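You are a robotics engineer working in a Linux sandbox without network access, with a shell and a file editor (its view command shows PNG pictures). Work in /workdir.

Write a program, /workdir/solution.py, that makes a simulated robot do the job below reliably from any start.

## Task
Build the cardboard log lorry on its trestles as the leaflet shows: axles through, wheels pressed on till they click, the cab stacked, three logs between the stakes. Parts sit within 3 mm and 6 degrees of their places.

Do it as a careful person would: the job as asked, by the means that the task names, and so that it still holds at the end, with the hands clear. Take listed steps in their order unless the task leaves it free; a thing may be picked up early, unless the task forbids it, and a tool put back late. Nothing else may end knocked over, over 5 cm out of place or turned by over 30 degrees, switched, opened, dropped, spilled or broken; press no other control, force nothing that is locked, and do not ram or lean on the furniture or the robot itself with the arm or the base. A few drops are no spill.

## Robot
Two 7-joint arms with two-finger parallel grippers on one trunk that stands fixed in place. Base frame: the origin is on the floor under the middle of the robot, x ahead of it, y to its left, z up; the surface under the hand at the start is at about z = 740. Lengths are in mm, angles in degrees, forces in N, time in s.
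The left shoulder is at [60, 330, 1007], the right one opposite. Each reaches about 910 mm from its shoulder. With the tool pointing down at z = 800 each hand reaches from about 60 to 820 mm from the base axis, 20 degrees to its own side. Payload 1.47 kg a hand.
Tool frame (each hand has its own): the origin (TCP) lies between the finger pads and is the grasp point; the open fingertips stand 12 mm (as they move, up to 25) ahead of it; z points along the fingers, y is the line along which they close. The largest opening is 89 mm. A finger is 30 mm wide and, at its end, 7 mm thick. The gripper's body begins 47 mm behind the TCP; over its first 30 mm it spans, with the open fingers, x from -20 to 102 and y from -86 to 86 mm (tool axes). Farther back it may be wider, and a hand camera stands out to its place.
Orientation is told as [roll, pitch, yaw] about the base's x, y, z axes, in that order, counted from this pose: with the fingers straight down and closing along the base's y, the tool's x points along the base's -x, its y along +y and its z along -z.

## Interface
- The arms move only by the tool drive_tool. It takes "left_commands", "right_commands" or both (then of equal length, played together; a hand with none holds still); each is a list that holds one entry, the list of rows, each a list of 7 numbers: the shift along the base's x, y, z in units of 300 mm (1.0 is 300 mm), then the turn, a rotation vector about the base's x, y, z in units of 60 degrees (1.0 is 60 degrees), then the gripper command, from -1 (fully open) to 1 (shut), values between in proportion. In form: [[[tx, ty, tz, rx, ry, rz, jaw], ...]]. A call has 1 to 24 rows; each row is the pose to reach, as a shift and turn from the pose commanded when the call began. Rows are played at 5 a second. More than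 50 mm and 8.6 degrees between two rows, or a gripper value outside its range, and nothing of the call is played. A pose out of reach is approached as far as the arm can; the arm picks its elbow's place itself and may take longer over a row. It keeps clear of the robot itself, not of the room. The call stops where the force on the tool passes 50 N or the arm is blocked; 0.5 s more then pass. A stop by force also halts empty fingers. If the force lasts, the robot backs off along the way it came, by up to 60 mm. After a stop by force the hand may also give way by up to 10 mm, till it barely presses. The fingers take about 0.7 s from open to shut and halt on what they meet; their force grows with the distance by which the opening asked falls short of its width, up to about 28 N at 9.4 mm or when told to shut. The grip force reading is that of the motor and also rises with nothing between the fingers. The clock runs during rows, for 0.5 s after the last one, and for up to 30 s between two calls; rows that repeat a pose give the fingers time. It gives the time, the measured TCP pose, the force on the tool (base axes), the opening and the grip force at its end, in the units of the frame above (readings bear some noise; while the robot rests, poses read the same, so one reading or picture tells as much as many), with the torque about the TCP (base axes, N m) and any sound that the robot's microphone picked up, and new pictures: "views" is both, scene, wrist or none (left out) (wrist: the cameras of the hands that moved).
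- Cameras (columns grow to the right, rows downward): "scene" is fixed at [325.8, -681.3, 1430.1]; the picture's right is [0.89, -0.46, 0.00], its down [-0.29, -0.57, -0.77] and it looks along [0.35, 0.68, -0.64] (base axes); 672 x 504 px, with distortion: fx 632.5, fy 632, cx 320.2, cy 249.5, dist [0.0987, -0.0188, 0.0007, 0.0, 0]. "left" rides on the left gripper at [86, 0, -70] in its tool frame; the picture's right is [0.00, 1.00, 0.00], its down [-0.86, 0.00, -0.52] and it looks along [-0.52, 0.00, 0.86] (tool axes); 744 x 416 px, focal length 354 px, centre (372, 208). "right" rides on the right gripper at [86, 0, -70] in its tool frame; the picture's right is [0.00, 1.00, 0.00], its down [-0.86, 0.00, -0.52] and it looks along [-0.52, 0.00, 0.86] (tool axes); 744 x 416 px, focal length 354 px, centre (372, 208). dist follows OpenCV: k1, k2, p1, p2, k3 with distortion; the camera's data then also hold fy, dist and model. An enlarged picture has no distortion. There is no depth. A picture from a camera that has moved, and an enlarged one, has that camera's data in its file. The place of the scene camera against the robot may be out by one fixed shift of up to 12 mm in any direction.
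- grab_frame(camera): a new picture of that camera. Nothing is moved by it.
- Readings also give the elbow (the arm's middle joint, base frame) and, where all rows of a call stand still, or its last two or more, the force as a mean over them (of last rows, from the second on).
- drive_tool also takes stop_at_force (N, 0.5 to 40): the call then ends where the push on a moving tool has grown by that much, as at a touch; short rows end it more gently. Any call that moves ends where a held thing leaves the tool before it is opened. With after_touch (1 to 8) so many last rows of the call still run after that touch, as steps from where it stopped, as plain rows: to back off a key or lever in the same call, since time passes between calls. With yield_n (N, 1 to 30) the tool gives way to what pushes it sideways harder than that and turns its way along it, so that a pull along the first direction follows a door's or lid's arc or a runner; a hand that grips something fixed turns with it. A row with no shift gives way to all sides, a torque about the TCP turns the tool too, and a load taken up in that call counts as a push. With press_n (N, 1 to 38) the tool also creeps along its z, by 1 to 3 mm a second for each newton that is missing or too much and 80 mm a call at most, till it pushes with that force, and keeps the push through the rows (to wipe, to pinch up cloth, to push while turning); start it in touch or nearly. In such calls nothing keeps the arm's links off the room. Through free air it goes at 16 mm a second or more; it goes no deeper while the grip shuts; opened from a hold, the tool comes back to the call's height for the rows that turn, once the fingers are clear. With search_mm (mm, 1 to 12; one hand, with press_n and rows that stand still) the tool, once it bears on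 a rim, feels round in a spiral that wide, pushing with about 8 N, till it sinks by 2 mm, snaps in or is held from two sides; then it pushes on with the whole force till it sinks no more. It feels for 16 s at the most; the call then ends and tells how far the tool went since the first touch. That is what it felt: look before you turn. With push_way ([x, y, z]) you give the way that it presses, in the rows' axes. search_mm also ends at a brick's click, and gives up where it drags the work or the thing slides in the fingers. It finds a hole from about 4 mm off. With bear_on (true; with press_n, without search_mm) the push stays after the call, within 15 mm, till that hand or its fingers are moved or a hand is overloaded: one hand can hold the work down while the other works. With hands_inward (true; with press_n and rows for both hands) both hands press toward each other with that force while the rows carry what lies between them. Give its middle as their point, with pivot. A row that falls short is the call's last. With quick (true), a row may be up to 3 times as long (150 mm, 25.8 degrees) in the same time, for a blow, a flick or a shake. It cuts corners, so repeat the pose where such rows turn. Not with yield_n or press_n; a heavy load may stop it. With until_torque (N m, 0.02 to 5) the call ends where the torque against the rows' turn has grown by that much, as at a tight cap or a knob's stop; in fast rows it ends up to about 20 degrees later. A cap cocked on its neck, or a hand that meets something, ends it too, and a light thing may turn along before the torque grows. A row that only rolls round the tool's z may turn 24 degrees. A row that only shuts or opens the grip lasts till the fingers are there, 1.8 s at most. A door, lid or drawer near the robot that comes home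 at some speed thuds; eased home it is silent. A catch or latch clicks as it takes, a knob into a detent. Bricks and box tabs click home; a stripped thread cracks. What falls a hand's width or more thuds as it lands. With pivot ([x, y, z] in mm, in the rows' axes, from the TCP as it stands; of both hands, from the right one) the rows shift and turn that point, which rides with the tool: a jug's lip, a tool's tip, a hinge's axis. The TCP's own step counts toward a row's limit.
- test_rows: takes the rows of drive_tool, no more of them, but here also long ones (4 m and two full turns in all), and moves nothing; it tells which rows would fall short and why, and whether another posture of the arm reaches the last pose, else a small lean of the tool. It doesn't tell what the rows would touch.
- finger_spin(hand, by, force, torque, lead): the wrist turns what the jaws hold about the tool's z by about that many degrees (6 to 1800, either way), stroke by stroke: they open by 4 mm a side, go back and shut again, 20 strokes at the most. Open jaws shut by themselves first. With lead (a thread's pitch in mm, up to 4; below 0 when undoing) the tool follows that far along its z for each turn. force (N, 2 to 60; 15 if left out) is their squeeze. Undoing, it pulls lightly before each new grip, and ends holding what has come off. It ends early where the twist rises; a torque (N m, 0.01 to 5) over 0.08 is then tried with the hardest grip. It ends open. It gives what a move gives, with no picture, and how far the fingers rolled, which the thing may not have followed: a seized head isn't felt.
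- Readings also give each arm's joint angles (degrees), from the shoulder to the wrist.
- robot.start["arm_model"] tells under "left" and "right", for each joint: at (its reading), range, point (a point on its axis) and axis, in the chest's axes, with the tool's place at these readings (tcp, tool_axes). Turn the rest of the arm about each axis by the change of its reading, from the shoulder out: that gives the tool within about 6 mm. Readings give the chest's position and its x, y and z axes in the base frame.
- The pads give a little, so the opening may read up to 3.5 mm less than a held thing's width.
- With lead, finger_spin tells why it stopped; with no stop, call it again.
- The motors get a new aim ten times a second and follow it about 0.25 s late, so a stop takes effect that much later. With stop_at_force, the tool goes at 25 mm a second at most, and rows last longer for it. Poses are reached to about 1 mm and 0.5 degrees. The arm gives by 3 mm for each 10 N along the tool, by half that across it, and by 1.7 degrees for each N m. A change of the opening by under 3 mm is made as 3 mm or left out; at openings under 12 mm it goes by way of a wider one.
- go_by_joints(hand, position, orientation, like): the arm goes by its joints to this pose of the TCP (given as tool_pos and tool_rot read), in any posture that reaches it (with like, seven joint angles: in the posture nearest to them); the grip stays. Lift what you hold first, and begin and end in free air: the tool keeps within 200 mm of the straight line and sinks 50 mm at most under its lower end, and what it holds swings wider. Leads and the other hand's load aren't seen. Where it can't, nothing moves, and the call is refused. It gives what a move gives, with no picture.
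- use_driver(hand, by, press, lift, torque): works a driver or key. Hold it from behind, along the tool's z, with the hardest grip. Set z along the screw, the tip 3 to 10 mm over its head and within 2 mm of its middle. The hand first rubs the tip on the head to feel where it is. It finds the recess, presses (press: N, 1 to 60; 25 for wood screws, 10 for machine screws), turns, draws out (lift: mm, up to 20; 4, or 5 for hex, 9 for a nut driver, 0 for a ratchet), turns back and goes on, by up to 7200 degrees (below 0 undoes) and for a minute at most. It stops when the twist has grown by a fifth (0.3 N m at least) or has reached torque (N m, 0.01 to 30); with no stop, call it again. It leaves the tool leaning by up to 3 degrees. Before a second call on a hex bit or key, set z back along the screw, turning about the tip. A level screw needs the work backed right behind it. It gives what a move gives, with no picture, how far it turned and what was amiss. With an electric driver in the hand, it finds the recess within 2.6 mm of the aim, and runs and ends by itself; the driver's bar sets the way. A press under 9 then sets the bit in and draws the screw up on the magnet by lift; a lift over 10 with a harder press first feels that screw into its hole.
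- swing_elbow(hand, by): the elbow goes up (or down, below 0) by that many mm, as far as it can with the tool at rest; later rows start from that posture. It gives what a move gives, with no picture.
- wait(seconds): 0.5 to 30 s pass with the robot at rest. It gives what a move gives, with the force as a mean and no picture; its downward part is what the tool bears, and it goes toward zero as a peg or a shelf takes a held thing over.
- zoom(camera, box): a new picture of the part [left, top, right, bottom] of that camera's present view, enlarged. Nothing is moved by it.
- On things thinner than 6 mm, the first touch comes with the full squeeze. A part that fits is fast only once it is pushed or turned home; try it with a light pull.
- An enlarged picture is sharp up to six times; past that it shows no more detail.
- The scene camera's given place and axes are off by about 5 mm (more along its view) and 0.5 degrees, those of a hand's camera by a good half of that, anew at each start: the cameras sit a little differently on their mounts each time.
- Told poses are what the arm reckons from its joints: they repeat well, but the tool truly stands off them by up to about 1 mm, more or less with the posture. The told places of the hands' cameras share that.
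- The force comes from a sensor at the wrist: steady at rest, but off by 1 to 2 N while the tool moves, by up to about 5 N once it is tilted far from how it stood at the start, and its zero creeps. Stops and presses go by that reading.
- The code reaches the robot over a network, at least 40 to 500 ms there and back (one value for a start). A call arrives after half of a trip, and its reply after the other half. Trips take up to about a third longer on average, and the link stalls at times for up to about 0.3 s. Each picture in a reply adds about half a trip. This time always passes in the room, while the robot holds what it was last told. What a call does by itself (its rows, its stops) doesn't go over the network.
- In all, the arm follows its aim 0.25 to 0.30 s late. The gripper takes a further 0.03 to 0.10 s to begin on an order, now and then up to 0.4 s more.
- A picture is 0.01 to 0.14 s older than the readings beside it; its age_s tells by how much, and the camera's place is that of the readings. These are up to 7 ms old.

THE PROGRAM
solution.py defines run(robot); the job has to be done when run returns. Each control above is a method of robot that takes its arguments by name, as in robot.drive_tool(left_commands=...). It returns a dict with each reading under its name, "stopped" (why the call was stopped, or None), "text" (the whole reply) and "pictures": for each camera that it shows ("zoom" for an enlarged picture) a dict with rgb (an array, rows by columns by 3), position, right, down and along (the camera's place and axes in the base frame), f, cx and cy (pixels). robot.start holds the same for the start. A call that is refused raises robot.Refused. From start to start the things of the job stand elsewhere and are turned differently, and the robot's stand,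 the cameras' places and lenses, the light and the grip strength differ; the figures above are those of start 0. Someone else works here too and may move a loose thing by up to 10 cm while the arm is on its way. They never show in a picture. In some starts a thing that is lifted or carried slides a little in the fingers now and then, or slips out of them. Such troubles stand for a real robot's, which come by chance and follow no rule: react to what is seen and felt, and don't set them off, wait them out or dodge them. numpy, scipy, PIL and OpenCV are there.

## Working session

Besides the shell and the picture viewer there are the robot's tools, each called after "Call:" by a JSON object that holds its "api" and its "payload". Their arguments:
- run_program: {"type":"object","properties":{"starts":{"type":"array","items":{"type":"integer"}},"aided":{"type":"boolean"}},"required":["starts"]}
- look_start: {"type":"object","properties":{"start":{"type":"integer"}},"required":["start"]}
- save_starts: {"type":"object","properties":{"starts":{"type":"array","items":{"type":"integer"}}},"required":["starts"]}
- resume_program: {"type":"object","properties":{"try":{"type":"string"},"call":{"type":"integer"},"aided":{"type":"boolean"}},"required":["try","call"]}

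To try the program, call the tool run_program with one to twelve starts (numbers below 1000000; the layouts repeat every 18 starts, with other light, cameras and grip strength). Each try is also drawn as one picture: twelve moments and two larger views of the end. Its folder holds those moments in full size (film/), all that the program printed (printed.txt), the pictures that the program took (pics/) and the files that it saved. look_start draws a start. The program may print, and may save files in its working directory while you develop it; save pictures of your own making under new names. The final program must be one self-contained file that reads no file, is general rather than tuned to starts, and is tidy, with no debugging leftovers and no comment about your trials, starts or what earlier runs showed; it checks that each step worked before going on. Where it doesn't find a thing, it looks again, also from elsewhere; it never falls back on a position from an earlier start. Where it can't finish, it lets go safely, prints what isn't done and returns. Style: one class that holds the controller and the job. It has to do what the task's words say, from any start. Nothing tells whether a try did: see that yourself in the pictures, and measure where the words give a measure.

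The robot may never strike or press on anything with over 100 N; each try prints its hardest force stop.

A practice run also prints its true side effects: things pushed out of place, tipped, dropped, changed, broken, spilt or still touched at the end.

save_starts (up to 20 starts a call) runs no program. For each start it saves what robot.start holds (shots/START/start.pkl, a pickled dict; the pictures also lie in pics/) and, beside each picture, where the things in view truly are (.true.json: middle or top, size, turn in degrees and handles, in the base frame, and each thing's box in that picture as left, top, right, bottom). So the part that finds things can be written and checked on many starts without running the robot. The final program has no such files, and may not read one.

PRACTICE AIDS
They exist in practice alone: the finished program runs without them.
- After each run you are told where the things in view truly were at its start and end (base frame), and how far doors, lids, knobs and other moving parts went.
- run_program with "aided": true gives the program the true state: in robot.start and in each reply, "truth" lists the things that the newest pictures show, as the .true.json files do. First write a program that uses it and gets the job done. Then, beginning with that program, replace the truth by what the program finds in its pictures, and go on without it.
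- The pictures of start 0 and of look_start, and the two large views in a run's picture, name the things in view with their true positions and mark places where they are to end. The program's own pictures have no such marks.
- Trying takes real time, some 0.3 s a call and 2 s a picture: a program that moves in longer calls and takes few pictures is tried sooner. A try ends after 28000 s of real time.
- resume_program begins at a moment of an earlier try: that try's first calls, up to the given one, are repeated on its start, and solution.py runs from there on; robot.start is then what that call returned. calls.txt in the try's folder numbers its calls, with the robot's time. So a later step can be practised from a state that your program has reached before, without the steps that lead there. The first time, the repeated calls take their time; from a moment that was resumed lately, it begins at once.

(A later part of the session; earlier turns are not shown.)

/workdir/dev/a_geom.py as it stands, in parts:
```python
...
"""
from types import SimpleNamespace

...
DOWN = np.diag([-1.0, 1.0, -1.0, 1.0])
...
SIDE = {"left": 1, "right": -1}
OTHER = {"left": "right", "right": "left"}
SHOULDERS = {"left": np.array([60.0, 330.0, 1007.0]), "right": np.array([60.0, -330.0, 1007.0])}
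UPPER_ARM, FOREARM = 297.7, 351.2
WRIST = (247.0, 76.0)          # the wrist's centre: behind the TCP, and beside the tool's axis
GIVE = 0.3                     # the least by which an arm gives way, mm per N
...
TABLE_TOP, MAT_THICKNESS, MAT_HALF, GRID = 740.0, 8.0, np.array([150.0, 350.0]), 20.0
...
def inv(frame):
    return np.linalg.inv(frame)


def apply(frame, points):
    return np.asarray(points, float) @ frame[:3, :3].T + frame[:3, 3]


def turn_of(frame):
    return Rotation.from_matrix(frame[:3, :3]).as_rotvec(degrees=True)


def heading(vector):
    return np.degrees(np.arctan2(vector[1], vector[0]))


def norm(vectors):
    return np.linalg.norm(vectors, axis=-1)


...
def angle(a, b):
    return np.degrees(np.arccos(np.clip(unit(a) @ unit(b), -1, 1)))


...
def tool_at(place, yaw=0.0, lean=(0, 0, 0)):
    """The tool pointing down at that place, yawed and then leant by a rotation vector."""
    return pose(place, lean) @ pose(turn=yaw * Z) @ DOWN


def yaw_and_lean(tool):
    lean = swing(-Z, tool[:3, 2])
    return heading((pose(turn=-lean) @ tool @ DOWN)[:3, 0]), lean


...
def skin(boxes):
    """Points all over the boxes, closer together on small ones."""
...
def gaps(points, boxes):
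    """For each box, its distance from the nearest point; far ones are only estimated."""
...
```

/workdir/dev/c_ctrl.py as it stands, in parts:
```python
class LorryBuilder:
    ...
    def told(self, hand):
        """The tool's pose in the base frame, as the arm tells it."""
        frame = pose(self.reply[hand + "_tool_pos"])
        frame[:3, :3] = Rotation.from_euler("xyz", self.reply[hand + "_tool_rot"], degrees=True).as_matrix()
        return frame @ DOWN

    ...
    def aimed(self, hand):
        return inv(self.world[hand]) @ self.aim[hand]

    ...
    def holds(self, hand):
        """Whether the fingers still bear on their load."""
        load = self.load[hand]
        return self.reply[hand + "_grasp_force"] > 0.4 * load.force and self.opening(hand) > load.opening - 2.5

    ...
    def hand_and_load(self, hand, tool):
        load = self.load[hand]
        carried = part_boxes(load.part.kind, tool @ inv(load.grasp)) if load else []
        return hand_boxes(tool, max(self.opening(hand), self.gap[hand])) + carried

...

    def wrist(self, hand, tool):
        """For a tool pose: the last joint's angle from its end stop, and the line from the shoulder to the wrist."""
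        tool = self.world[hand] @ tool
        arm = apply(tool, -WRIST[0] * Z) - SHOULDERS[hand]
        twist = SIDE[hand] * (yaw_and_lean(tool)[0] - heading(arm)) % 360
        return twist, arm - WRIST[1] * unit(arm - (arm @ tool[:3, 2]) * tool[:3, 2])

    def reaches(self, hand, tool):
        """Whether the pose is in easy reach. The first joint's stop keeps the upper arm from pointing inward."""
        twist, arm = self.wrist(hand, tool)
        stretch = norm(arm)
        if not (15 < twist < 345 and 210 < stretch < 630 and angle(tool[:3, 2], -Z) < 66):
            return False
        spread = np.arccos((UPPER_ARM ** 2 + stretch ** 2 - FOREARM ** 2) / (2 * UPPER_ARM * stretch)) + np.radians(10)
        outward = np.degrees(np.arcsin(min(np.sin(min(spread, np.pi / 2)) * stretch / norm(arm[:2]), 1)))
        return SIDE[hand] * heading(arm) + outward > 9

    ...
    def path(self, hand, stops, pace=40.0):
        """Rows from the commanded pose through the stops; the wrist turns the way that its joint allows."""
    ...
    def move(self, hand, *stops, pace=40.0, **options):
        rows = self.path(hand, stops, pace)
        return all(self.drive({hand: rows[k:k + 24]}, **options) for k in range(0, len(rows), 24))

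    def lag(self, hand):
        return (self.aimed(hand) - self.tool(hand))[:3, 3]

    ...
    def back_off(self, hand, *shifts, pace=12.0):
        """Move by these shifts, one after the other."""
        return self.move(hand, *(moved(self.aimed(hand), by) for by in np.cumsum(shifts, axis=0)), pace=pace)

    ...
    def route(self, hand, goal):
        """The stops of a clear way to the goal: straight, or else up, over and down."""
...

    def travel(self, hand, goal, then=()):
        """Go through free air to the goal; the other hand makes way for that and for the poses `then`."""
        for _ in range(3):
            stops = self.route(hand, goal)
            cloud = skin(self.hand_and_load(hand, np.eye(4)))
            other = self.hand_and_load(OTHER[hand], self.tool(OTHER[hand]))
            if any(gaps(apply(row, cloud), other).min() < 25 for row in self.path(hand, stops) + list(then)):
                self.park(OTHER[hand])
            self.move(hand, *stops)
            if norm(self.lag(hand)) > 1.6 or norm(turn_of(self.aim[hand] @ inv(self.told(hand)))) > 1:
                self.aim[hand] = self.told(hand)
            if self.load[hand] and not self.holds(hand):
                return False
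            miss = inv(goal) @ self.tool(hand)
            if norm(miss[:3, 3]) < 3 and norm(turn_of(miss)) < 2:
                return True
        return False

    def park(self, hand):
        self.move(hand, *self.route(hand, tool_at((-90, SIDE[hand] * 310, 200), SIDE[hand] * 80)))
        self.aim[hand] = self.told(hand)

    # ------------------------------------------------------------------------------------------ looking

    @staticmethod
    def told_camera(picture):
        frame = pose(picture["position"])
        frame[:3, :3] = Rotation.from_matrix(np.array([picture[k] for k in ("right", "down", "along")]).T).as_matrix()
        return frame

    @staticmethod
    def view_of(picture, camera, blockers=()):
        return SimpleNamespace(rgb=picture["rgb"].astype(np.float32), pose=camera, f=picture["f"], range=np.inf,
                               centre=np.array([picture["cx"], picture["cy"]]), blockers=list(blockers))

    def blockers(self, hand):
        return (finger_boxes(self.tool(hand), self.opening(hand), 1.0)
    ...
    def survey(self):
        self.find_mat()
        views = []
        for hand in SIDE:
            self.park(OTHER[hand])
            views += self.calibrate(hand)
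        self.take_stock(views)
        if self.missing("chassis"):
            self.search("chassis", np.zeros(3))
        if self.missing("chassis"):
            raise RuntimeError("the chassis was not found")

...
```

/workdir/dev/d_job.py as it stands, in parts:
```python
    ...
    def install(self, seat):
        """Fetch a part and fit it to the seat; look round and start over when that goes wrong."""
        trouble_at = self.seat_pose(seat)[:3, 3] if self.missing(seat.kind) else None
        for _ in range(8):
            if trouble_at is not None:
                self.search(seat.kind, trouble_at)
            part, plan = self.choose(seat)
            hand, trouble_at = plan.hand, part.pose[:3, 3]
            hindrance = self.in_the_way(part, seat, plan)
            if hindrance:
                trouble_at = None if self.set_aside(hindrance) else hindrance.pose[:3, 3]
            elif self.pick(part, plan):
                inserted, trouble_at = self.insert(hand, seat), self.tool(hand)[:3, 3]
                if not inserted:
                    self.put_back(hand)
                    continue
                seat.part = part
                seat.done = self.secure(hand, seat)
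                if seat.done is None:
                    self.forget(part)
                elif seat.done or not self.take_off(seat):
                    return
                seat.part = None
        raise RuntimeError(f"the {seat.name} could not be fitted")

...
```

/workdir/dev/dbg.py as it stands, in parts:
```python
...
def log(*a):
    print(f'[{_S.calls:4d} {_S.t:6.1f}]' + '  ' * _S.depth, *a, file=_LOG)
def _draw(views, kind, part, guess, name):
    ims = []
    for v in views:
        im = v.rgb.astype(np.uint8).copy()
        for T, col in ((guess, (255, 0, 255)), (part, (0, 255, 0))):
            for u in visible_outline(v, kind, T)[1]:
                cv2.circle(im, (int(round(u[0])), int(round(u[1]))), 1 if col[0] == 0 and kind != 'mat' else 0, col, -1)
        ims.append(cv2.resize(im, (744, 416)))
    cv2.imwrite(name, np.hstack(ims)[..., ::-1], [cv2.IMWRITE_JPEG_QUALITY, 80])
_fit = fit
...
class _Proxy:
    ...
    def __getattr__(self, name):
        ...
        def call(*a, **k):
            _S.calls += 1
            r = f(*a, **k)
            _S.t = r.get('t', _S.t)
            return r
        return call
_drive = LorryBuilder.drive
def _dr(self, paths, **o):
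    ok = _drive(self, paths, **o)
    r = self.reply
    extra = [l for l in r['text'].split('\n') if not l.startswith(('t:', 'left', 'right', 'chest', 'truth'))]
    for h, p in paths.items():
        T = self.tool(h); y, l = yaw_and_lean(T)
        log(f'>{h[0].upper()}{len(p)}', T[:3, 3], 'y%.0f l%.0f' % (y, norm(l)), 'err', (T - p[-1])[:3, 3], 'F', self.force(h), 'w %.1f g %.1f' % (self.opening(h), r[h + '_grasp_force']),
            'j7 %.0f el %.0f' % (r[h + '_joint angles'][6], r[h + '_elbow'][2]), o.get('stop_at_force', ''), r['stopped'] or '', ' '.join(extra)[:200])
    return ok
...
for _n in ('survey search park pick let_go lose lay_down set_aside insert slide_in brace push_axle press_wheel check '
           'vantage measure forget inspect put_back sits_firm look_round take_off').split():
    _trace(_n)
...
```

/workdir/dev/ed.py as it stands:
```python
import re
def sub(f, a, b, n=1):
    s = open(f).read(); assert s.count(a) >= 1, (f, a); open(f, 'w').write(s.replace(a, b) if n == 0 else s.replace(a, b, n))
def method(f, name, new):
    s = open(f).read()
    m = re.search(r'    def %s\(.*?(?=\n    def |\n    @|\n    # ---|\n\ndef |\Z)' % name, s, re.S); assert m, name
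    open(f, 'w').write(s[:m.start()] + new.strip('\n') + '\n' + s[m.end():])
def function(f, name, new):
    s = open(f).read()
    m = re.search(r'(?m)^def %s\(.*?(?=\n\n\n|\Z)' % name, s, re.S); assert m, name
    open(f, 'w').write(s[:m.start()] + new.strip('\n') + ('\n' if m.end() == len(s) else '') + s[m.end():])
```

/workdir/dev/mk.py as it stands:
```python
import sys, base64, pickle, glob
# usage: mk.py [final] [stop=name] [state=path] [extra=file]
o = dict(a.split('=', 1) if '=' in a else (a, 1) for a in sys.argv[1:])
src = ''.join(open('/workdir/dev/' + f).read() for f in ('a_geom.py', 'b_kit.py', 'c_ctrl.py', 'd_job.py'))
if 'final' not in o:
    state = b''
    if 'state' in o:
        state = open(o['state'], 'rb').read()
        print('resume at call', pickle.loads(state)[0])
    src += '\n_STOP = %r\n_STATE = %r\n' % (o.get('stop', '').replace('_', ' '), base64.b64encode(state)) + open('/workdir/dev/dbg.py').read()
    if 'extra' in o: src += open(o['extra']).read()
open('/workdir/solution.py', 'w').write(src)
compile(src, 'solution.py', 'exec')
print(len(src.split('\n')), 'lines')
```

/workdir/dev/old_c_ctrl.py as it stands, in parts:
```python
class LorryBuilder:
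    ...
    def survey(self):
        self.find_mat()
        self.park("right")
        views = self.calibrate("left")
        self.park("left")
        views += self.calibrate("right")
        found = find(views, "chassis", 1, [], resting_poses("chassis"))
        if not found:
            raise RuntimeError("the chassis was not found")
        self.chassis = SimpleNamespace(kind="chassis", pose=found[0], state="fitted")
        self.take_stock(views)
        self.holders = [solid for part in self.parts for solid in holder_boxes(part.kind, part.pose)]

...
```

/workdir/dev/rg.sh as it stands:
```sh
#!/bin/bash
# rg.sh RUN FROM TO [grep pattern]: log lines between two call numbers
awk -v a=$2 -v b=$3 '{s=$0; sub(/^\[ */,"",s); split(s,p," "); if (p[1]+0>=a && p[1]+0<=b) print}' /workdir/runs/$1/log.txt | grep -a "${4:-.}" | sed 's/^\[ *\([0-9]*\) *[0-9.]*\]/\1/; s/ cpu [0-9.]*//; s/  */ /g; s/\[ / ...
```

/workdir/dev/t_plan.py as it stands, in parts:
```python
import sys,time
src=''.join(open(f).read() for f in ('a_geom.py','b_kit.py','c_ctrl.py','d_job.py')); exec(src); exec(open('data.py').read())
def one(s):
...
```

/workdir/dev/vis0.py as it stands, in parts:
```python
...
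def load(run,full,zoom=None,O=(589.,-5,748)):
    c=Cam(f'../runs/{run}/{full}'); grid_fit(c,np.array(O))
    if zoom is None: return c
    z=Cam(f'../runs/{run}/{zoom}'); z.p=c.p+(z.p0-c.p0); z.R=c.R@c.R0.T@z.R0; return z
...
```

```bash
cd /workdir/dev && grep -a "pick [bwrsl]" ../runs/016_start33/log.txt | cut -c1-140; tail -1 ../runs/016_start33/log.txt; python - <<'EOF'
import pickle
for s in range(18):
    d=pickle.load(open(f'/workdir/shots/{s}/start.pkl','rb'))
    print(s,d['left_joint angles'],d['right_joint angles'],d['chest position'])
EOF
```

```text
[  76  141.7] pick wheel[  20.  -158.7   21.9] plan(right 8.0 w43 room 4.4 pick y-90 l44 put y-90 l45)
[ 121  207.6] pick wheel[  94.9 -158.8   21.9] plan(right 4.1 w43 room 4.5 pick y-91 l44 put y-90 l45)
[ 169  275.0] pick bonnet[  60.9 -278.    -0.1] plan(right 2.3 w68 room 13.6 pick y142 l0 put y-90 l0)
[ 191  313.9] pick bonnet[  37.1 -205.     2.8] plan(right 1.1 w56 room 15.0 pick y91 l7 put y180 l0)
[ 215  346.6] pick window[-154.8  -72.1   -1.5] plan(right 1.7 w40 room 10.0 pick y167 l13 put y90 l0)
[ 241  383.3] pick roof[ -69.9 -269.9    8. ] plan(right 0.6 w44 room 7.3 pick y90 l1 put y90 l0)
[ 265  410.8] pick stake[ -96.  -169.    25.3] plan(right 11.2 w6 room 9.0 pick y60 l45 put y100 l45)
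[ 289  443.8] pick stake[ -95.9 -125.    25.2] plan(right 11.1 w6 room 9.7 pick y140 l45 put y160 l45)
[ 315  485.4] pick stake[ -52.  -169.    25.3] plan(right 10.9 w6 room 9.0 pick y120 l45 put y110 l45)
[ 339  514.4] pick stake[ -52.  -125.    25.2] plan(right 11.3 w6 room 8.9 pick y120 l45 put y90 l45)
[ 357  549.2] pick stake[ -52.7 -123.9   25.1] plan(right 11.1 w6 room 10.0 pick y110 l40 put y90 l45)
[ 381  578.1] pick log[-72.1 170.   12.9] plan(left 3.7 w20 room 9.2 pick y180 l0 put y-180 l10)
[ 427  656.1] pick log[-72. 235.  13.] plan(left 3.3 w20 room 9.2 pick y180 l0 put y-180 l10)
[ 452  685.1] pick log[-72.1 300.   13. ] plan(left 2.1 w20 room 9.2 pick y180 l0 put y-179 l10)
[ 492  737.1] chassis [25.26  0.49 -0.2 ] [ 0.53 -0.25  0.56] world [639.46  45.22 747.92] [638.91  44.81 747.77]
0 [60.8, -25.7, -22.2, 115.3, -9.4, 88.7, -139.1] [92.0, -41.2, -52.5, 110.8, -31.7, 96.2, -136.3] [-0.0, -0.1, 1007.0]
1 [39.9, -12.3, -13.4, 120.4, -3.0, 71.6, -152.3] [78.5, -35.1, -43.2, 116.0, -23.3, 91.0, -139.5] [0.0, 0.0, 1007.2]
2 [39.2, -16.7, -14.8, 122.0, -4.4, 74.3, -153.8] [57.7, -24.6, -20.0, 116.7, -8.2, 86.6, -140.1] [-0.1, -0.1, 1007.1]
3 [28.8, -3.3, 2.6, 107.4, 0.1, 75.9, -148.6] [76.9, -37.5, -44.6, 124.3, -25.4, 85.0, -138.7] [0.1, 0.0, 1007.0]
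4 [39.8, -14.6, -14.1, 118.5, -3.6, 75.6, -152.9] [81.6, -30.4, -48.0, 120.5, -22.2, 81.6, -138.6] [0.1, -0.0, 1007.2]
5 [39.0, -17.2, -14.6, 118.8, -4.4, 78.0, -154.0] [82.4, -28.9, -48.2, 118.8, -21.4, 81.9, -138.9] [0.1, -0.1, 1006.9]
6 [52.3, -19.6, -14.7, 111.9, -4.9, 87.1, -141.2] [59.4, -23.1, -21.0, 117.2, -8.1, 84.6, -139.2] [-0.1, 0.1, 1007.0]
7 [84.8, -37.4, -46.9, 116.6, -26.4, 90.9, -135.9] [56.6, -18.4, -17.6, 112.9, -5.6, 84.7, -139.8] [-0.1, 0.0, 1007.0]
8 [60.9, -32.6, -23.2, 120.0, -12.2, 90.4, -139.0] [83.5, -27.1, -49.4, 118.9, -21.0, 80.2, -139.0] [0.2, -0.1, 1006.8]
9 [39.1, -17.3, -14.9, 121.0, -4.5, 75.8, -154.0] [58.2, -23.0, -19.9, 115.2, -7.7, 86.5, -139.8] [-0.2, -0.0, 1007.0]
10 [58.3, -17.9, -29.8, 114.5, -8.9, 81.3, -148.9] [82.7, -18.9, -48.6, 112.5, -14.3, 80.6, -141.9] [0.0, -0.0, 1007.1]
11 [61.0, -23.1, -22.4, 119.5, -8.7, 82.1, -138.5] [62.9, -36.1, -24.5, 120.7, -14.1, 92.7, -138.0] [0.1, 0.1, 1006.9]
12 [82.4, -43.1, -46.2, 122.9, -29.6, 89.9, -134.8] [59.1, -10.6, -29.4, 117.8, -5.6, 71.4, -148.1] [-0.1, -0.1, 1006.9]
13 [61.3, -26.4, -23.0, 119.5, -10.0, 85.1, -138.6] [80.7, -30.4, -45.6, 115.2, -21.2, 87.3, -139.6] [0.0, 0.2, 1006.9]
14 [68.1, -22.3, -44.8, 116.5, -15.9, 80.2, -151.7] [80.7, -31.6, -46.8, 120.2, -22.6, 83.1, -138.8] [0.2, 0.1, 1007.2]
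15 [78.8, -30.0, -46.3, 121.6, -21.6, 80.8, -139.8] [-43.6, -15.2, 6.0, 113.0, 1.6, 82.1, 142.0] [-0.1, 0.0, 1006.9]
16 [26.2, 2.8, 9.2, 109.1, -0.5, 68.2, -144.5] [66.4, -36.4, -26.3, 118.9, -15.3, 94.4, -136.5] [0.0, -0.1, 1006.9]
17 [39.7, -11.4, -1.1, 104.1, -0.2, 87.3, -141.2] [77.8, -36.4, -43.7, 120.0, -24.3, 88.2, -139.0] [0.1, 0.0, 1007.2]
```

```bash
cd /workdir/dev && cat > e12.py <<'EOF'
from ed import *
sub('a_geom.py', '''UPPER_ARM, FOREARM = 297.7, 351.2
''', '''POSTURE = (-70, 40, 80, 110, -35, 90)                                  # from here no joint's stop limits the reach
''')
method('c_ctrl.py', 'wrist', '''
    def wrist(self, hand, tool):
        """For a tool pose: the last joint's angle from its end stop, and how far the arm is stretched."""
        tool = self.world[hand] @ tool
        arm = apply(tool, -WRIST[0] * Z) - SHOULDERS[hand]
        along = arm @ tool[:3, 2]
        stretch = np.hypot(norm(arm - along * tool[:3, 2]) - WRIST[1], along)
        return SIDE[hand] * (yaw_and_lean(tool)[0] - heading(arm)) % 360, stretch
''')
method('c_ctrl.py', 'reaches', '''
    def reaches(self, hand, tool):
        twist, stretch = self.wrist(hand, tool)
        return 15 < twist < 345 and 210 < stretch < 630 and angle(tool[:3, 2], -Z) < 66
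''')
method('c_ctrl.py', 'park', '''
    def park(self, hand):
        self.move(hand, *self.route(hand, tool_at((-90, SIDE[hand] * 310, 200), SIDE[hand] * 80)))
        self.aim[hand] = self.told(hand)

    def turn_shoulder(self, hand):
        """With its second joint below zero an arm can't reach across the mat: change that, high over the table."""
        if self.reply[hand + "_joint angles"][1] > 0:
            return
        self.back_off(hand, max(300 - self.aimed(hand)[2, 3], 0) * Z, pace=40)
        twist = self.reply[hand + "_joint angles"][6]
        goal = tool_at((520, SIDE[hand] * 330, TABLE_TOP + 300), SIDE[hand] * np.clip(twist + 180, 30, 330))
        turn = Rotation.from_matrix((goal @ DOWN)[:3, :3]).as_euler("xyz", degrees=True)
        with suppress(self.robot.Refused):
            self.reply = self.robot.go_by_joints(hand=hand, position=goal[:3, 3].tolist(), orientation=turn.tolist(),
                                                 like=[*POSTURE, twist])
        self.aim[hand] = self.told(hand)
''')
sub('a_geom.py', 'from types import', 'from contextlib import suppress\nfrom types import')
sub('c_ctrl.py', '''        views = []
        for hand in SIDE:
            self.park(OTHER[hand])
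''', '''        views = []
        for hand in SIDE:
            self.turn_shoulder(hand)
        for hand in SIDE:
            self.park(OTHER[hand])
''')
sub('dbg.py', "'j7 %.0f el %.0f' % (r[h + '_joint angles'][6], r[h + '_elbow'][2])", "'j %.0f %.0f %.0f %.0f' % tuple(r[h + '_joint angles'][k] for k in (0, 1, 2, 6))")
sub('dbg.py', "    cv2.imwrite(name, np.hstack(ims)", "    if ims: cv2.imwrite(name, np.hstack(ims)")
sub('dbg.py', "'vantage measure", "'turn_shoulder vantage measure")
sub('dbg.py', '''            r = f(*a, **k)
''', '''            try:
                r = f(*a, **k)
            except self._r.Refused as e:
                log('REFUSED', name, str(e)[:200]); raise
            if name == 'go_by_joints': log('gbj', r['stopped'], r[k['hand'] + '_joint angles'], r[k['hand'] + '_tool_pos'])
''')
EOF
python e12.py && python mk.py stop=front_axle
```

```text
1718 lines
```

Call:
{"api": "run_program", "payload": {"starts": [1,12,15,16]}}

```text
start 1: the program ran to its end; ended at 83 s after 24 calls; force stops 0; side effects: none; picture: runs/021_start1/film.png
truly, at the start (base frame, mm): wheel axle middle [509.0, 147.0, 770.0], turned -94.0 degrees; wheel axle middle [584.0, 147.0, 770.0], turned -94.0 degrees; bonnet middle [625.0, -147.0, 759.0], turned 154.0 degrees; window block middle [575.0, -321.0, 758.0], turned 89.0 degrees; cab roof middle [419.0, -325.0, 760.0], turned -90.0 degrees; stake middle [437.0, -180.0, 773.0], turned -90.0 degrees; stake middle [437.0, -224.0, 773.0], turned -90.0 degrees; stake middle [393.0, -180.0, 773.0], turned -90.0 degrees; stake middle [393.0, -224.0, 773.0], turned -90.0 degrees; log middle [417.0, 245.0, 761.0], turned -90.0 degrees; log middle [417.0, 180.0, 761.0], turned -90.0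 degrees; log middle [417.0, 115.0, 761.0], turned -90.0 degrees; wheel middle [509.0, -214.0, 770.0], turned 164.0 degrees; wheel middle [584.0, -214.0, 770.0], turned 164.0 degrees; lorry chassis middle [514.0, -55.0, 803.0], turned -90.0 degrees; lorry board middle [489.0, -55.0, 763.0], turned -90.0 degrees
truly, at the end (base frame, mm): wheel axle middle [509.0, 147.0, 770.0], turned -94.0 degrees; wheel axle middle [584.0, 147.0, 770.0], turned -94.0 degrees; bonnet middle [625.0, -147.0, 759.0], turned 154.0 degrees; window block middle [575.0, -321.0, 758.0], turned 89.0 degrees; cab roof middle [419.0, -325.0, 760.0], turned -90.0 degrees; stake middle [437.0, -180.0, 773.0], turned -90.0 degrees; stake middle [437.0, -224.0, 773.0], turned -90.0 degrees; stake middle [393.0, -180.0, 773.0], turned -90.0 degrees; stake middle [393.0, -224.0, 773.0], turned -90.0 degrees; log middle [417.0, 245.0, 761.0], turned -90.0 degrees; log middle [417.0, 180.0, 761.0], turned -90.0 degrees; log middle [417.0, 115.0, 761.0], turned -90.0 degrees; wheel middle [509.0, -214.0, 770.0], turned 164.0 degrees; wheel middle [584.0, -214.0, 770.0], turned 164.0 degrees; lorry chassis middle [514.0, -55.0, 803.0], turned -90.0 degrees; lorry board middle [489.0, -55.0, 763.0], turned -90.0 degrees
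Stopped: stop
Not done: front axle, rear axle, front wheel, rear wheel, bonnet, window, roof, stake 1, stake 2, stake 3, stake 4, log 1, log 2, log 3

start 12: the program ran to its end; ended at 84 s after 24 calls; force stops 0; side effects: none; picture: runs/021_start12/film.png
truly, at the start (base frame, mm): wheel axle middle [659.0, 247.0, 770.0], turned -93.0 degrees; wheel axle middle [734.0, 247.0, 770.0], turned -93.0 degrees; bonnet middle [745.0, -212.0, 759.0], turned 69.0 degrees; window block middle [640.0, -169.0, 758.0], turned -44.0 degrees; cab roof middle [569.0, -225.0, 760.0], turned -90.0 degrees; stake middle [587.0, -80.0, 773.0], turned -90.0 degrees; stake middle [587.0, -124.0, 773.0], turned -90.0 degrees; stake middle [543.0, -80.0, 773.0], turned -90.0 degrees; stake middle [543.0, -124.0, 773.0], turned -90.0 degrees; log middle [567.0, 345.0, 761.0], turned -90.0 degrees; log middle [567.0, 280.0, 761.0], turned -90.0 degrees; log middle [567.0, 215.0, 761.0], turned -90.0 degrees; wheel middle [659.0, -114.0, 770.0], turned 138.0 degrees; wheel middle [734.0, -114.0, 770.0], turned 138.0 degrees; lorry chassis middle [664.0, 45.0, 803.0], turned -90.0 degrees; lorry board middle [639.0, 45.0, 763.0], turned -90.0 degrees
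truly, at the end (base frame, mm): wheel axle middle [659.0, 247.0, 770.0], turned -93.0 degrees; wheel axle middle [734.0, 247.0, 770.0], turned -93.0 degrees; bonnet middle [745.0, -212.0, 759.0], turned 69.0 degrees; window block middle [640.0, -169.0, 758.0], turned -44.0 degrees; cab roof middle [569.0, -225.0, 760.0], turned -90.0 degrees; stake middle [587.0, -80.0, 773.0], turned -90.0 degrees; stake middle [587.0, -124.0, 773.0], turned -90.0 degrees; stake middle [543.0, -124.0, 773.0], turned -90.0 degrees; log middle [567.0, 345.0, 761.0], turned -90.0 degrees; log middle [567.0, 280.0, 761.0], turned -90.0 degrees; log middle [567.0, 215.0, 761.0], turned -90.0 degrees; wheel middle [659.0, -114.0, 770.0], turned 138.0 degrees; wheel middle [734.0, -114.0, 770.0], turned 138.0 degrees; lorry chassis middle [664.0, 45.0, 803.0], turned -90.0 degrees; lorry board middle [639.0, 45.0, 763.0], turned -90.0 degrees
Stopped: stop
Not done: front axle, rear axle, front wheel, rear wheel, bonnet, window, roof, stake 1, stake 2, stake 3, stake 4, log 1, log 2, log 3

start 15: the program ran to its end; ended at 85 s after 25 calls; force stops 0; side effects: none; picture: runs/021_start15/film.png
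truly, at the start (base frame, mm): wheel axle middle [659.0, 247.0, 770.0], turned -90.0 degrees; wheel axle middle [734.0, 247.0, 770.0], turned -90.0 degrees; bonnet middle [707.0, -223.0, 759.0], turned 142.0 degrees; window block middle [482.0, -27.0, 756.0], turned -14.0 degrees; cab roof middle [569.0, -225.0, 760.0], turned -90.0 degrees; stake middle [587.0, -80.0, 773.0], turned -90.0 degrees; stake middle [587.0, -124.0, 773.0], turned -90.0 degrees; stake middle [543.0, -80.0, 773.0], turned -90.0 degrees; stake middle [543.0, -124.0, 773.0], turned -90.0 degrees; log middle [567.0, 345.0, 761.0], turned -90.0 degrees; log middle [567.0, 280.0, 761.0], turned -90.0 degrees; log middle [567.0, 215.0, 761.0], turned -90.0 degrees; wheel middle [659.0, -114.0, 770.0], turned 71.0 degrees; wheel middle [734.0, -114.0, 770.0], turned 71.0 degrees; lorry chassis middle [664.0, 45.0, 803.0], turned -90.0 degrees; lorry board middle [639.0, 45.0, 763.0], turned -90.0 degrees
truly, at the end (base frame, mm): wheel axle middle [659.0, 247.0, 770.0], turned -90.0 degrees; wheel axle middle [734.0, 247.0, 770.0], turned -90.0 degrees; bonnet middle [707.0, -223.0, 759.0], turned 142.0 degrees; window block middle [482.0, -27.0, 756.0], turned -14.0 degrees; cab roof middle [569.0, -225.0, 760.0], turned -90.0 degrees; stake middle [543.0, -80.0, 773.0], turned -90.0 degrees; stake middle [543.0, -124.0, 773.0], turned -90.0 degrees; log middle [567.0, 345.0, 761.0], turned -90.0 degrees; log middle [567.0, 280.0, 761.0], turned -90.0 degrees; log middle [567.0, 215.0, 761.0], turned -90.0 degrees; lorry chassis middle [664.0, 45.0, 803.0], turned -90.0 degrees; lorry board middle [639.0, 45.0, 763.0], turned -90.0 degrees
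Stopped: stop
Not done: front axle, rear axle, front wheel, rear wheel, bonnet, window, roof, stake 1, stake 2, stake 3, stake 4, log 1, log 2, log 3

start 16: the program ran to its end; ended at 76 s after 22 calls; force stops 0; side effects: none; picture: runs/021_start16/film.png
truly, at the start (base frame, mm): wheel axle middle [559.0, 97.0, 770.0], turned -91.0 degrees; wheel axle middle [634.0, 97.0, 770.0], turned -91.0 degrees; bonnet middle [696.0, -367.0, 758.0], turned 124.0 degrees; window block middle [397.0, -356.0, 758.0], turned 6.0 degrees; cab roof middle [469.0, -375.0, 760.0], turned -90.0 degrees; stake middle [487.0, -230.0, 773.0], turned -90.0 degrees; stake middle [487.0, -274.0, 773.0], turned -90.0 degrees; stake middle [443.0, -230.0, 773.0], turned -90.0 degrees; stake middle [443.0, -274.0, 773.0], turned -90.0 degrees; log middle [467.0, 195.0, 761.0], turned -90.0 degrees; log middle [467.0, 130.0, 761.0], turned -90.0 degrees; log middle [467.0, 65.0, 761.0], turned -90.0 degrees; wheel middle [559.0, -264.0, 770.0], turned 110.0 degrees; wheel middle [634.0, -264.0, 770.0], turned 110.0 degrees; lorry chassis middle [564.0, -105.0, 803.0], turned -90.0 degrees; lorry board middle [539.0, -105.0, 763.0], turned -90.0 degrees
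truly, at the end (base frame, mm): wheel axle middle [559.0, 97.0, 770.0], turned -91.0 degrees; wheel axle middle [634.0, 97.0, 770.0], turned -91.0 degrees; bonnet middle [696.0, -367.0, 758.0], turned 124.0 degrees; window block middle [397.0, -356.0, 758.0], turned 6.0 degrees; cab roof middle [469.0, -375.0, 760.0], turned -90.0 degrees; stake middle [443.0, -274.0, 773.0], turned -90.0 degrees; log middle [467.0, 195.0, 761.0], turned -90.0 degrees; log middle [467.0, 130.0, 761.0], turned -90.0 degrees; log middle [467.0, 65.0, 761.0], turned -90.0 degrees; wheel middle [634.0, -264.0, 770.0], turned 110.0 degrees; lorry chassis middle [564.0, -105.0, 803.0], turned -90.0 degrees; lorry board middle [539.0, -105.0, 763.0], turned -90.0 degrees
Stopped: stop
Not done: front axle, rear axle, front wheel, rear wheel, bonnet, window, roof, stake 1, stake 2, stake 3, stake 4, log 1, log 2, log 3
```

```bash
cd /workdir/dev && for s in 1 12 15 16; do echo == $s; W=170 ./rg.sh 021_start$s 0 30 'gbj\|REFUSED\|>[LR]' | sed 's/err.*g [0-9.]* j/j/' ; done | head -80
```

```text
== 1
1 >L1 [-49.7 214.9 300.5] y0 l0 j 40 -13 -13 -152 
2 gbj None [-90.6, 26.2, 104.9, 107.9, -25.6, 80.3, -129.6] [519.8, 329.9, 1040.4]
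3 >R1 [-80.8 -161.9 351.2] y0 l0 j 78 -35 -43 -140 
4 gbj None [-90.3, 26.1, 104.7, 107.8, -25.8, 80.4, -119.0] [520.1, -330.0, 1040.6]
5 >R6 [-90.3 -309.7 199.3] y-80 l0 j -127 42 129 -78 
6 >L8 [-101.9 165.3 184.4] y15 l0 j -83 22 123 -113 
8 >L7 [-49.87 103.53 184.73] y65 l0 j -82 -7 117 -84 
10 >L13 [79.68 157.65 184.13] y160 l0 j -103 -37 112 -19 
12 >L13 [14.69 281.78 184.98] y-105 l0 j -84 -45 82 54 
14 >L24 [-89.49 310.37 199.64] y80 l0 j -32 -30 40 -105 
15 >R9 [-101.5 -165.8 185.1] y-15 l0 j -101 41 126 -118 
17 >R7 [-49.63 -104.51 184.69] y-65 l0 j -94 16 121 -78 
19 >R13 [79.35 -158.04 184.73] y-160 l0 j -109 -25 113 -25 
21 >R13 [14.31 -282. 185.06] y105 l0 j -92 -33 81 47 
23 >L1 [-90.59 309.57 199.94] y80 l0 j -33 -31 41 -106 
24 >R24 [-89.85 -310.31 200.43] y-80 l0 j -42 -28 33 -120 
== 12
1 >L1 [-240.5 187.3 318.8] y0 l0 j 82 -43 -46 -135 
2 gbj None [-90.6, 26.4, 105.0, 108.1, -25.9, 80.1, -114.0] [520.0, 329.9, 1040.1]
3 >R1 [-194.5 -182.8 300.7] y-0 l0 j 59 -11 -29 -148 
4 gbj None [-90.5, 26.4, 104.8, 107.9, -25.6, 80.2, -127.7] [520.0, -330.1, 1040.6]
5 >R7 [-90.4 -309.4 199.1] y-80 l1 j -59 18 74 -78 
6 >L5 [-101.2 166.6 184.8] y15 l0 j -60 32 85 -126 
8 >L7 [-49.28 105.08 185.3] y65 l0 j -30 33 61 -76 
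10 >L13 [79.76 157.62 184.79] y160 l0 j -6 49 33 1 
12 >L13 [15.15 282.25 185.53] y-105 l0 j -16 27 21 82 
14 >L24 [-90.3 310.44 199.4] y80 l0 j -45 6 44 -99 
15 >R9 [-101.4 -166.5 185.2] y-15 l0 j -39 33 76 -117 
17 >R7 [-49.34 -104.5 185.18] y-65 l0 j -14 38 56 -68 
19 >R13 [51.19 -167.33 185.03] y-160 l4 j 4 52 31 8 
21 >R13 [14.84 -282.38 185.43] y105 l0 j -5 28 18 90 
23 >L1 [-89.71 309.23 201.2] y80 l0 j -45 6 44 -98 
24 >R24 [-89.74 -310.95 199.41] y-80 l0 j -37 8 46 -88 
== 15
1 >L1 [-219.4 157.8 300.7] y0 l0 j 79 -30 -46 -140 
2 gbj None [-90.4, 26.4, 104.9, 108.0, -26.0, 80.4, -118.9] [519.6, 330.0, 1040.1]
3 >R1 [-256.5 -608.6 338.] y0 l0 j -44 -15 6 142 
4 gbj None [-93.2, 22.1, 105.1, 108.1, -21.8, 78.8, 159.5] [520.0, -329.9, 1040.5]
5 >R24 [-98.1 -326.3 224.6] y-146 l0 j -67 60 104 12 
6 >R9 [-90.1 -309.8 199.4] y-80 l0 j -62 70 105 -49 
7 >L5 [-101.1 165.2 184.5] y15 l0 j -57 30 82 -127 
9 >L7 [-49.47 104.07 184.71] y65 l1 j -30 32 60 -77 
11 >L13 [79.53 156.89 185.23] y160 l0 j -7 48 34 2 
13 >L13 [15.09 282.17 185.43] y-105 l0 j -15 27 19 81 
15 >L24 [-89.75 310.23 199.45] y80 l0 j -43 6 41 -100 
16 >R9 [-101.1 -165.5 184.7] y-15 l0 j -41 73 103 -99 
18 >R7 [-49.72 -104.26 185.83] y-65 l0 j -23 68 93 -54 
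20 >R13 [49.87 -166.72 185.52] y-160 l4 j -8 67 77 18 
22 >R13 [14.5 -281.92 184.91] y105 l0 j -39 55 78 113 
24 >L1 [-89.15 309.83 200.25] y80 l0 j -42 7 41 -100 
25 >R24 [-90.03 -310.67 200.43] y-80 l0 j -61 72 106 -48 
== 16
1 >R1 [-193.52 -86.61 376.8] y2 l0 j 66 -36 -26 -136 
2 gbj None [-90.7, 26.1, 104.9, 107.9, -25.7, 80.3, -115.9] [520.0, -330.6, 1040.8]
3 >R6 [-90.07 -308.68 199.3] y-80 l0 j -122 35 118 -85 
4 >L2 [-101.98 165.17 185.6] y15 l0 j 27 1 10 -130 
6 >L7 [-50.08 103.47 184.95] y65 l0 j 31 16 8 -76 
8 >L13 [79.7 157.29 184.63] y160 l0 j 32 32 -7 4 
10 >L13 [14.13 281.65 184.94] y-105 l0 j 41 12 -26 88 
12 >L24 [-89.98 309.67 200.27] y80 l0 j 43 -12 -24 -78 
13 >R9 [-101.71 -166.03 185.] y-15 l0 j -100 40 117 -124 
15 >R7 [-50. -104.28 184.76] y-65 l0 j -81 12 99 -89 
17 >R13 [79.73 -157.85 184.69] y-160 l0 j -32 26 47 0 
19 >R13 [14.36 -282.01 185.07] y105 l0 j -38 8 32 72 
21 >L1 [-89.78 309.77 199.97] y80 l0 j 43 -11 -24 -78 
22 >R24 [-89.57 -310.42 200.2] y-80 l0 j -38 -14 24 -117 
```

```bash
cd /workdir/dev && cat > e13.py <<'EOF'
from ed import *
import re
sub('a_geom.py', '''POSTURE = (-70, 40, 80, 110, -35, 90)                                  # from here no joint's stop limits the reach
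''', '')
s=open('c_ctrl.py').read()
s=re.sub(r'    def turn_shoulder\(.*?(?=    # ---)', '', s, flags=re.S); open('c_ctrl.py','w').write(s)
sub('c_ctrl.py', '''        for hand in SIDE:
            self.turn_shoulder(hand)
        for hand in SIDE:
            self.park(OTHER[hand])
''', '''        self.park("left")
        for hand in SIDE:
            self.park(OTHER[hand])
''')
method('c_ctrl.py', 'park', '''
    def winding(self, hand):
        """How far the upper arm is rolled from having the elbow on top; much of it brings joints to their stops."""
        return abs(self.reply[hand + "_joint angles"][2])

    def park(self, hand):
        """Put the hand out of the way, with its elbow on top."""
        self.move(hand, *self.route(hand, tool_at((-90, SIDE[hand] * 310, 200), SIDE[hand] * 80)))
        if self.winding(hand) > 20 and self.tool(hand)[2, 3] > 190:
            joints = self.reply[hand + "_joint angles"]
            with suppress(self.robot.Refused):
                self.reply = self.robot.go_by_joints(hand=hand, position=(self.told(hand)[:3, 3] + 20 * Z).tolist(),
                                                     orientation=self.reply[hand + "_tool_rot"],
                                                     like=[0, 0, 0, joints[3], 0, 80, joints[6]])
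        self.aim[hand] = self.told(hand)
''')
method('c_ctrl.py', 'travel', '''
    def travel(self, hand, goal, then=()):
        """Go through free air to the goal; the other hand makes way for that and for the poses `then`."""
        for attempt in range(3):
            if attempt == 2 and then:
                self.park(OTHER[hand])
                self.park(hand)
            stops = self.route(hand, goal)
            cloud = skin(self.hand_and_load(hand, np.eye(4)))
            other = self.hand_and_load(OTHER[hand], self.tool(OTHER[hand]))
            if any(gaps(apply(row, cloud), other).min() < 25 for row in self.path(hand, stops) + list(then)):
                self.park(OTHER[hand])
            self.move(hand, *stops)
            if norm(self.lag(hand)) > 1.6 or norm(turn_of(self.aim[hand] @ inv(self.told(hand)))) > 1:
                self.aim[hand] = self.told(hand)
            if self.load[hand] and not self.holds(hand):
                return False
            miss = inv(goal) @ self.tool(hand)
            if norm(miss[:3, 3]) < 3 and norm(turn_of(miss)) < 2:
                return True
        return False
''')
sub('d_job.py', '''        for _ in range(8):
            if trouble_at is not None:
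''', '''        for _ in range(8):
            for hand in SIDE:
                if self.winding(hand) > 60:
                    self.park(hand)
            if trouble_at is not None:
''')
sub('dbg.py', "'turn_shoulder vantage measure", "'vantage measure")
EOF
python e13.py && grep -n "def survey" -A12 c_ctrl.py; W=200 ./rg.sh 019_start19 120 151 | cut -c1-170 | sed 's/j7.*el [0-9]*//'
```

```text
317:    def survey(self):
318-        self.find_mat()
319-        views = []
320-        self.park("left")
321-        for hand in SIDE:
322-            self.park(OTHER[hand])
323-            views += self.calibrate(hand)
324-        self.take_stock(views)
325-        if self.missing("chassis"):
326-            self.search("chassis", np.zeros(3))
327-        if self.missing("chassis"):
328-            raise RuntimeError("the chassis was not found")
329-
120 >R7 [-38.65 -70.09 36.31] y-91 l43 err [-0.1 -1.88 0.79] F [-0.11 -4.2 0.29] w 43.2 g 27.5  8.0 
121 >R3 [-38.17 -76.39 36.19] y-90 l43 err [0.45 0.82 0.71] F [-0.09 1.2 1.9] w 43.2 g 27.3  
122 >R8 [-38.16 -76.09 36.19] y-90 l43 err [0.38 -7.89 1.88] F [-0.39 0.49 3.5] w 43.2 g 26.7  8.0 FSTOP
123 >R1 [-38.27 -76.19 36.09] y-90 l44 err [0.35 1.01 1.81] F [-1.19 0.79 7.3] w 43.2 g 26.7  
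124 >R8 [-38.25 -71.49 36.5] y-90 l43 err [0.3 -3.28 -0.21] F [0.09 -4.31 3.99] w 43.2 g 27.1  8.0 
125 >R3 [-39.16 -75.78 36.] y-90 l43 err [-0.54 1.42 -0.69] F [0.11 2.49 3.31] w 43.2 g 26.8  
126 >R8 [-38.86 -75.98 36.] y-90 l44 err [-1.52 -7.77 0.48] F [-2.1 -0.5 4.6] w 43.2 g 26.8  8.0 FSTOP
127 >R1 [-38.86 -75.88 36.] y-90 l43 err [-1.44 1.33 0.51] F [-6.69 -1.01 11.01] w 43.2 g 26.9  
128 >R8 [-37.95 -72.19 36.3] y-91 l43 err [1.79 -3.99 0.79] F [-2.2 -5.72 9.99] w 43.2 g 26.9  8.0 
129 >R3 [-38.06 -73.69 36.] y-90 l44 err [1.76 3.51 0.52] F [0.82 4.38 6.51] w 43.2 g 27.0  
130 >R9 [-38.06 -74.69 35.9] y-90 l44 err [-1. -6.48 1.87] F [-0.3 -0.3 1.5] w 43.2 g 27.2  8.0 FSTOP
131 >R1 [-37.06 -74.39 36.] y-90 l44 err [0.07 2.82 2.] F [-2.89 1.9 5.31] w 43.2 g 27.5  
132 >R9 [-39.15 -70.09 36.81] y-90 l43 err [0.89 -1.89 -0.19] F [-0.11 -4.2 0.09] w 43.2 g 26.4  8.0 
133 >R3 [-39.47 -76.79 36.9] y-90 l43 err [0.64 0.41 -0.07] F [0. 0.2 0.1] w 43.2 g 26.8  
134 >R9 [-36.45 -69.69 36.71] y-90 l43 err [0.62 -1.47 -0.29] F [-0.11 -4.2 -0.01] w 43.2 g 26.5  8.0 
135 >R3 [-36.76 -76.29 37.09] y-90 l43 err [0.37 0.93 0.12] F [-0.1 0.2 0.1] w 43.2 g 26.9  
136 >R9 [-38.35 -71.59 36.1] y-90 l43 err [1.68 -3.4 2.08] F [1.1 -0.51 2.3] w 43.2 g 27.3  8.0 FSTOP
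137 >R2 [-39.46 -73.78 36.] y-90 l44 err [0.65 3.4 2.] F [2.02 4.88 7.21] w 43.2 g 26.6  
138 >R8 [-39.76 -74.08 36.1] y-90 l44 err [-1.21 -5.89 2.69] F [-0.3 -0.5 1.4] w 43.2 g 26.5  8.0 FSTOP
139 >R2 [-39.46 -74.38 35.7] y-90 l44 err [-0.84 2.81 2.32] F [-4.09 1.29 7.71] w 43.2 g 26.7  
140 >R9 [-37.95 -69.69 37.61] y-90 l43 err [0.6 -1.48 -0.01] F [0.09 -3.2 -0.01] w 43.2 g 27.3  8.0 
141 >R3 [-37.66 -76.79 37.59] y-90 l43 err [0.96 0.42 0.01] F [0. 0.1 0.1] w 43.2 g 27.3  
142 >R9 [-34.75 -70.3 36.2] y-90 l43 err [1.7 -2.08 0.69] F [-0.61 -4.71 3.19] w 43.2 g 27.2  8.0 
143 >R3 [-35.96 -75.89 35.99] y-90 l44 err [0.56 1.33 0.51] F [0.11 2.29 2.9] w 43.2 g 26.8  
144 >R9 [-39.65 -71.28 36.21] y-90 l43 err [1. -3.1 0.69] F [-0.2 -3.61 4.49] w 43.2 g 26.9  8.0 
145 >R3 [-40.66 -75.18 36.] y-90 l44 err [0.06 2.01 0.52] F [0.31 2.49 3.8] w 43.2 g 26.8  
145 = slide_in False
146 >R2 [-40.79 -85.08 35.98] y-90 l44 err [0.01 1.89 0.53] F [-0.49 3.19 4.71] w 43.2 g 27.1  
146 vantage left wheel [-37.6 -67.2 23.7] list2 [-36.2 76.2 34.8] [[-37.43 -46.14 28.33]
146 = vantage [94.4 10.2 186.2]
147 >L22 [94.38 9.5 186.46] y-150 l12 err [0. -0.7 0.28] F [0. -0.1 -0.2] w 88.3 g 0.2  
147 measure right
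151 fit#18 held wheel at [-39.71 -68. 23.63] d [0.27 -0.28 -0.09] r [0.15 0.55 -0.09] q 0.55 n 68 0.9s
151 fit#19 chassis at [25.26 -0.17 -0.09] d [-0.13 0.15 -0.09] r [-0.04 0.01 -0.25] q 0.98 n 363
151 fit#20 axle at [-36.51 41.27 23.48] d [0. 0. 0.] r [0. 0. -0.] q 0.00 n 0
151 Traceback (most recent call last):
151 END
151 front axle [-36.51 41.27 23.48]
151 rear axle [87.75 39.45 23.07]
151 chassis [25.26 -0.17 -0.09] [-0.04 0.01 -0.7] world [488.87 -53.97 748.28] [488.13 -55.33 747.69]
```

```bash
cd /workdir/dev && W=200 ./rg.sh 019_start19 88 120 | cut -c1-150 | sed 's/j7.*el [0-9]*//'; ls ../runs/019_start19/*.jpg | tail -12 | xargs -n1 basename | tr '\n' ' '
```

```text
88 fit#10 chassis at [25.34 -0.02 -0.18] d [0.19 0.22 -0.18] r [0.18 -0.01 -1.14] q 0.91 n 343
90 fit#11 axle at [86.11 39.79 23.24] d [-1.54 0.77 0.08] r [-0.91 0. 1.26] q 0.59 n 50
90 offset axle [-1.54 0.76 0.08] 1.72 mm 1.6 deg
90 = check True
90 ==== INSTALL front wheel
90 pick wheel[20.1 -158.9 21.9] plan(right 7.9 w43 room 4.5 pick y-91 l44 put y-90 l45)
91 >R24 [4.82 -147.08 95.36] y-141 l38 err [-0.28 0.23 0.4] F [0.1 0.3 0.] w 66.7 g 0.1  
92 >R7 [20. -176.61 78.5] y-90 l44 err [0.19 0.38 0.53] F [-0.2 0.2 0.] w 66.7 g 0.0  
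93 locate right True [1.45 0.16 0.57] [0.01 -0.05 0.]
94 fit#12 wheel at [19.96 -159.57 21.75] d [-0.12 -0.7 -0.15] r [0.05 0. 0.97] q 0.52 n 22
95 >R1 [19.63 -177.6 59.96] y-90 l44 err [-0.17 0.48 0.69] F [-0.3 0.3 0.2] w 52.1 g 0.1  
96 >R5 [20.21 -177.57 35.86] y-90 l44 err [0.04 0.62 0.74] F [0. 0.2 0.2] w 52.1 g 0.1  4.0 
97 >R1 [20.11 -177.67 35.96] y-90 l44 err [-0.06 0.52 0.84] F [-0.1 0.2 0.3] w 43.2 g 26.7  
98 >R4 [20.33 -177.59 53.76] y-90 l44 err [0.15 0.59 0.64] F [0. 0.2 0.] w 43.2 g 26.7  
98 = pick True
98 insert right front wheel
99 >R6 [-37.29 -86.65 77.32] y-91 l45 err [-0.15 0.19 0.84] F [0.3 0.2 0.4] w 43.2 g 27.2  
100 >R8 [-37.02 -86.6 36.62] y-91 l45 err [0.11 0.24 0.14] F [0. 0.3 0.2] w 43.2 g 26.8  4.0 
100 vantage left wheel [-37.2 -68.5 22.8] list2 [-36.1 74.8 34.7] [[-37.03 -47.54 27.36]
100 = vantage [-170.2 7.1 185.3]
101 >L17 [-169.55 7.17 185.19] y-30 l12 err [0.63 0.09 -0.07] F [0.4 0.2 -0.3] w 88.3 g 0.1  
101 measure right
102 locate left True [1.27 -0.6 0.79] [0.07 0.1 -0.02]
105 fit#13 held wheel at [-37.38 -67.77 23.89] d [0.95 0.29 -0.31] r [0.02 1.84 -0.15] q 0.52 n 65 0.7s
105 fit#14 chassis at [25.4 -0.29 -0.12] d [0.05 -0.27 -0.12] r [-0.01 -0. 0.01] q 0.95 n 312
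105 vantage left wheel [-37.1 -68.7 23.] list2 [-36. 74.6 34.5] [[-36.97 -47.73 27.58]
105 = vantage [94.8 8.6 185.5]
106 >L24 [23.43 7.38 185.73] y145 l8 err [0.56 -0.67 0.16] F [0.6 -0.5 0.1] w 88.3 g 0.0  
107 >L9 [94.84 8.7 185.7] y-150 l12 err [0.01 0.07 0.24] F [0.1 -0.4 -0.3] w 88.3 g 0.1  
107 measure right
111 fit#15 held wheel at [-36.22 -68.13 24.76] d [1.3 1.4 -1.18] r [-0.76 1.28 0.41] q 0.61 n 72 0.8s
111 fit#16 chassis at [25.39 -0.32 -0.1] d [-0.01 -0.03 -0.1] r [-0.02 0.02 -0.] q 0.97 n 369
111 = measure list2
113 fit#17 axle at [-36.56 40.84 23.5] d [-0.26 1.59 0.38] r [-0.2 -0. -0.14] q 0.80 n 33
113 brace left [-36.6 40.8 23.5] 0.50
114 >L17 [-36.23 90.34 69.63] y89 l35 err [-0.18 0.14 -0.11] F [0.3 -0.4 -0.1] w 0.0 g 19.7  
115 >L8 [-35.66 85.39 34.54] y89 l35 err [0.43 -0.81 -0.21] F [-0.1 0. 0.3] w 0.0 g 19.6  4.0 
116 >L3 [-36.29 77.19 34.85] y89 l35 err [0.33 -0.32 -0.15] F [-0.2 0. -0.3] w 0.0 g 19.4  4.0 
116 = brace True
116 slide_in right [-38.5 -64.4 36.3] [-0.01 -1. -0.] 8.80
117 >R1 [-38.18 -82.09 36.58] y-90 l43 err [0.45 0.35 0.61] F [-0. 0. -0.1] w 43.2 g 26.8  4.0 
118 >R1 [-38.77 -79.69 36.39] y-91 l43 err [0.28 -0.14 0.77] F [0.3 -0. 0.1] w 43.2 g 26.8  4.0 
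119 >R1 [-39.57 -76.48 36.4] y-90 l43 err [-0.62 -0.18 0.85] F [0.1 -0.1 0.2] w 43.2 g 26.4  4.0 
120 >R7 [-38.65 -70.09 36.31] y-91 l43 err [-0.1 -1.88 0.79] F [-0.11 -4.2 0.29] w 43.2 g 27.5  8.0 
f008_axle.jpg f009_chassis.jpg f010_chassis.jpg f011_axle.jpg f012_wheel.jpg f013_wheel.jpg f014_chassis.jpg f015_wheel.jpg f016_chassis.jpg f017_axle.jpg f018_wheel.jpg f019_chassis.jpg 
```

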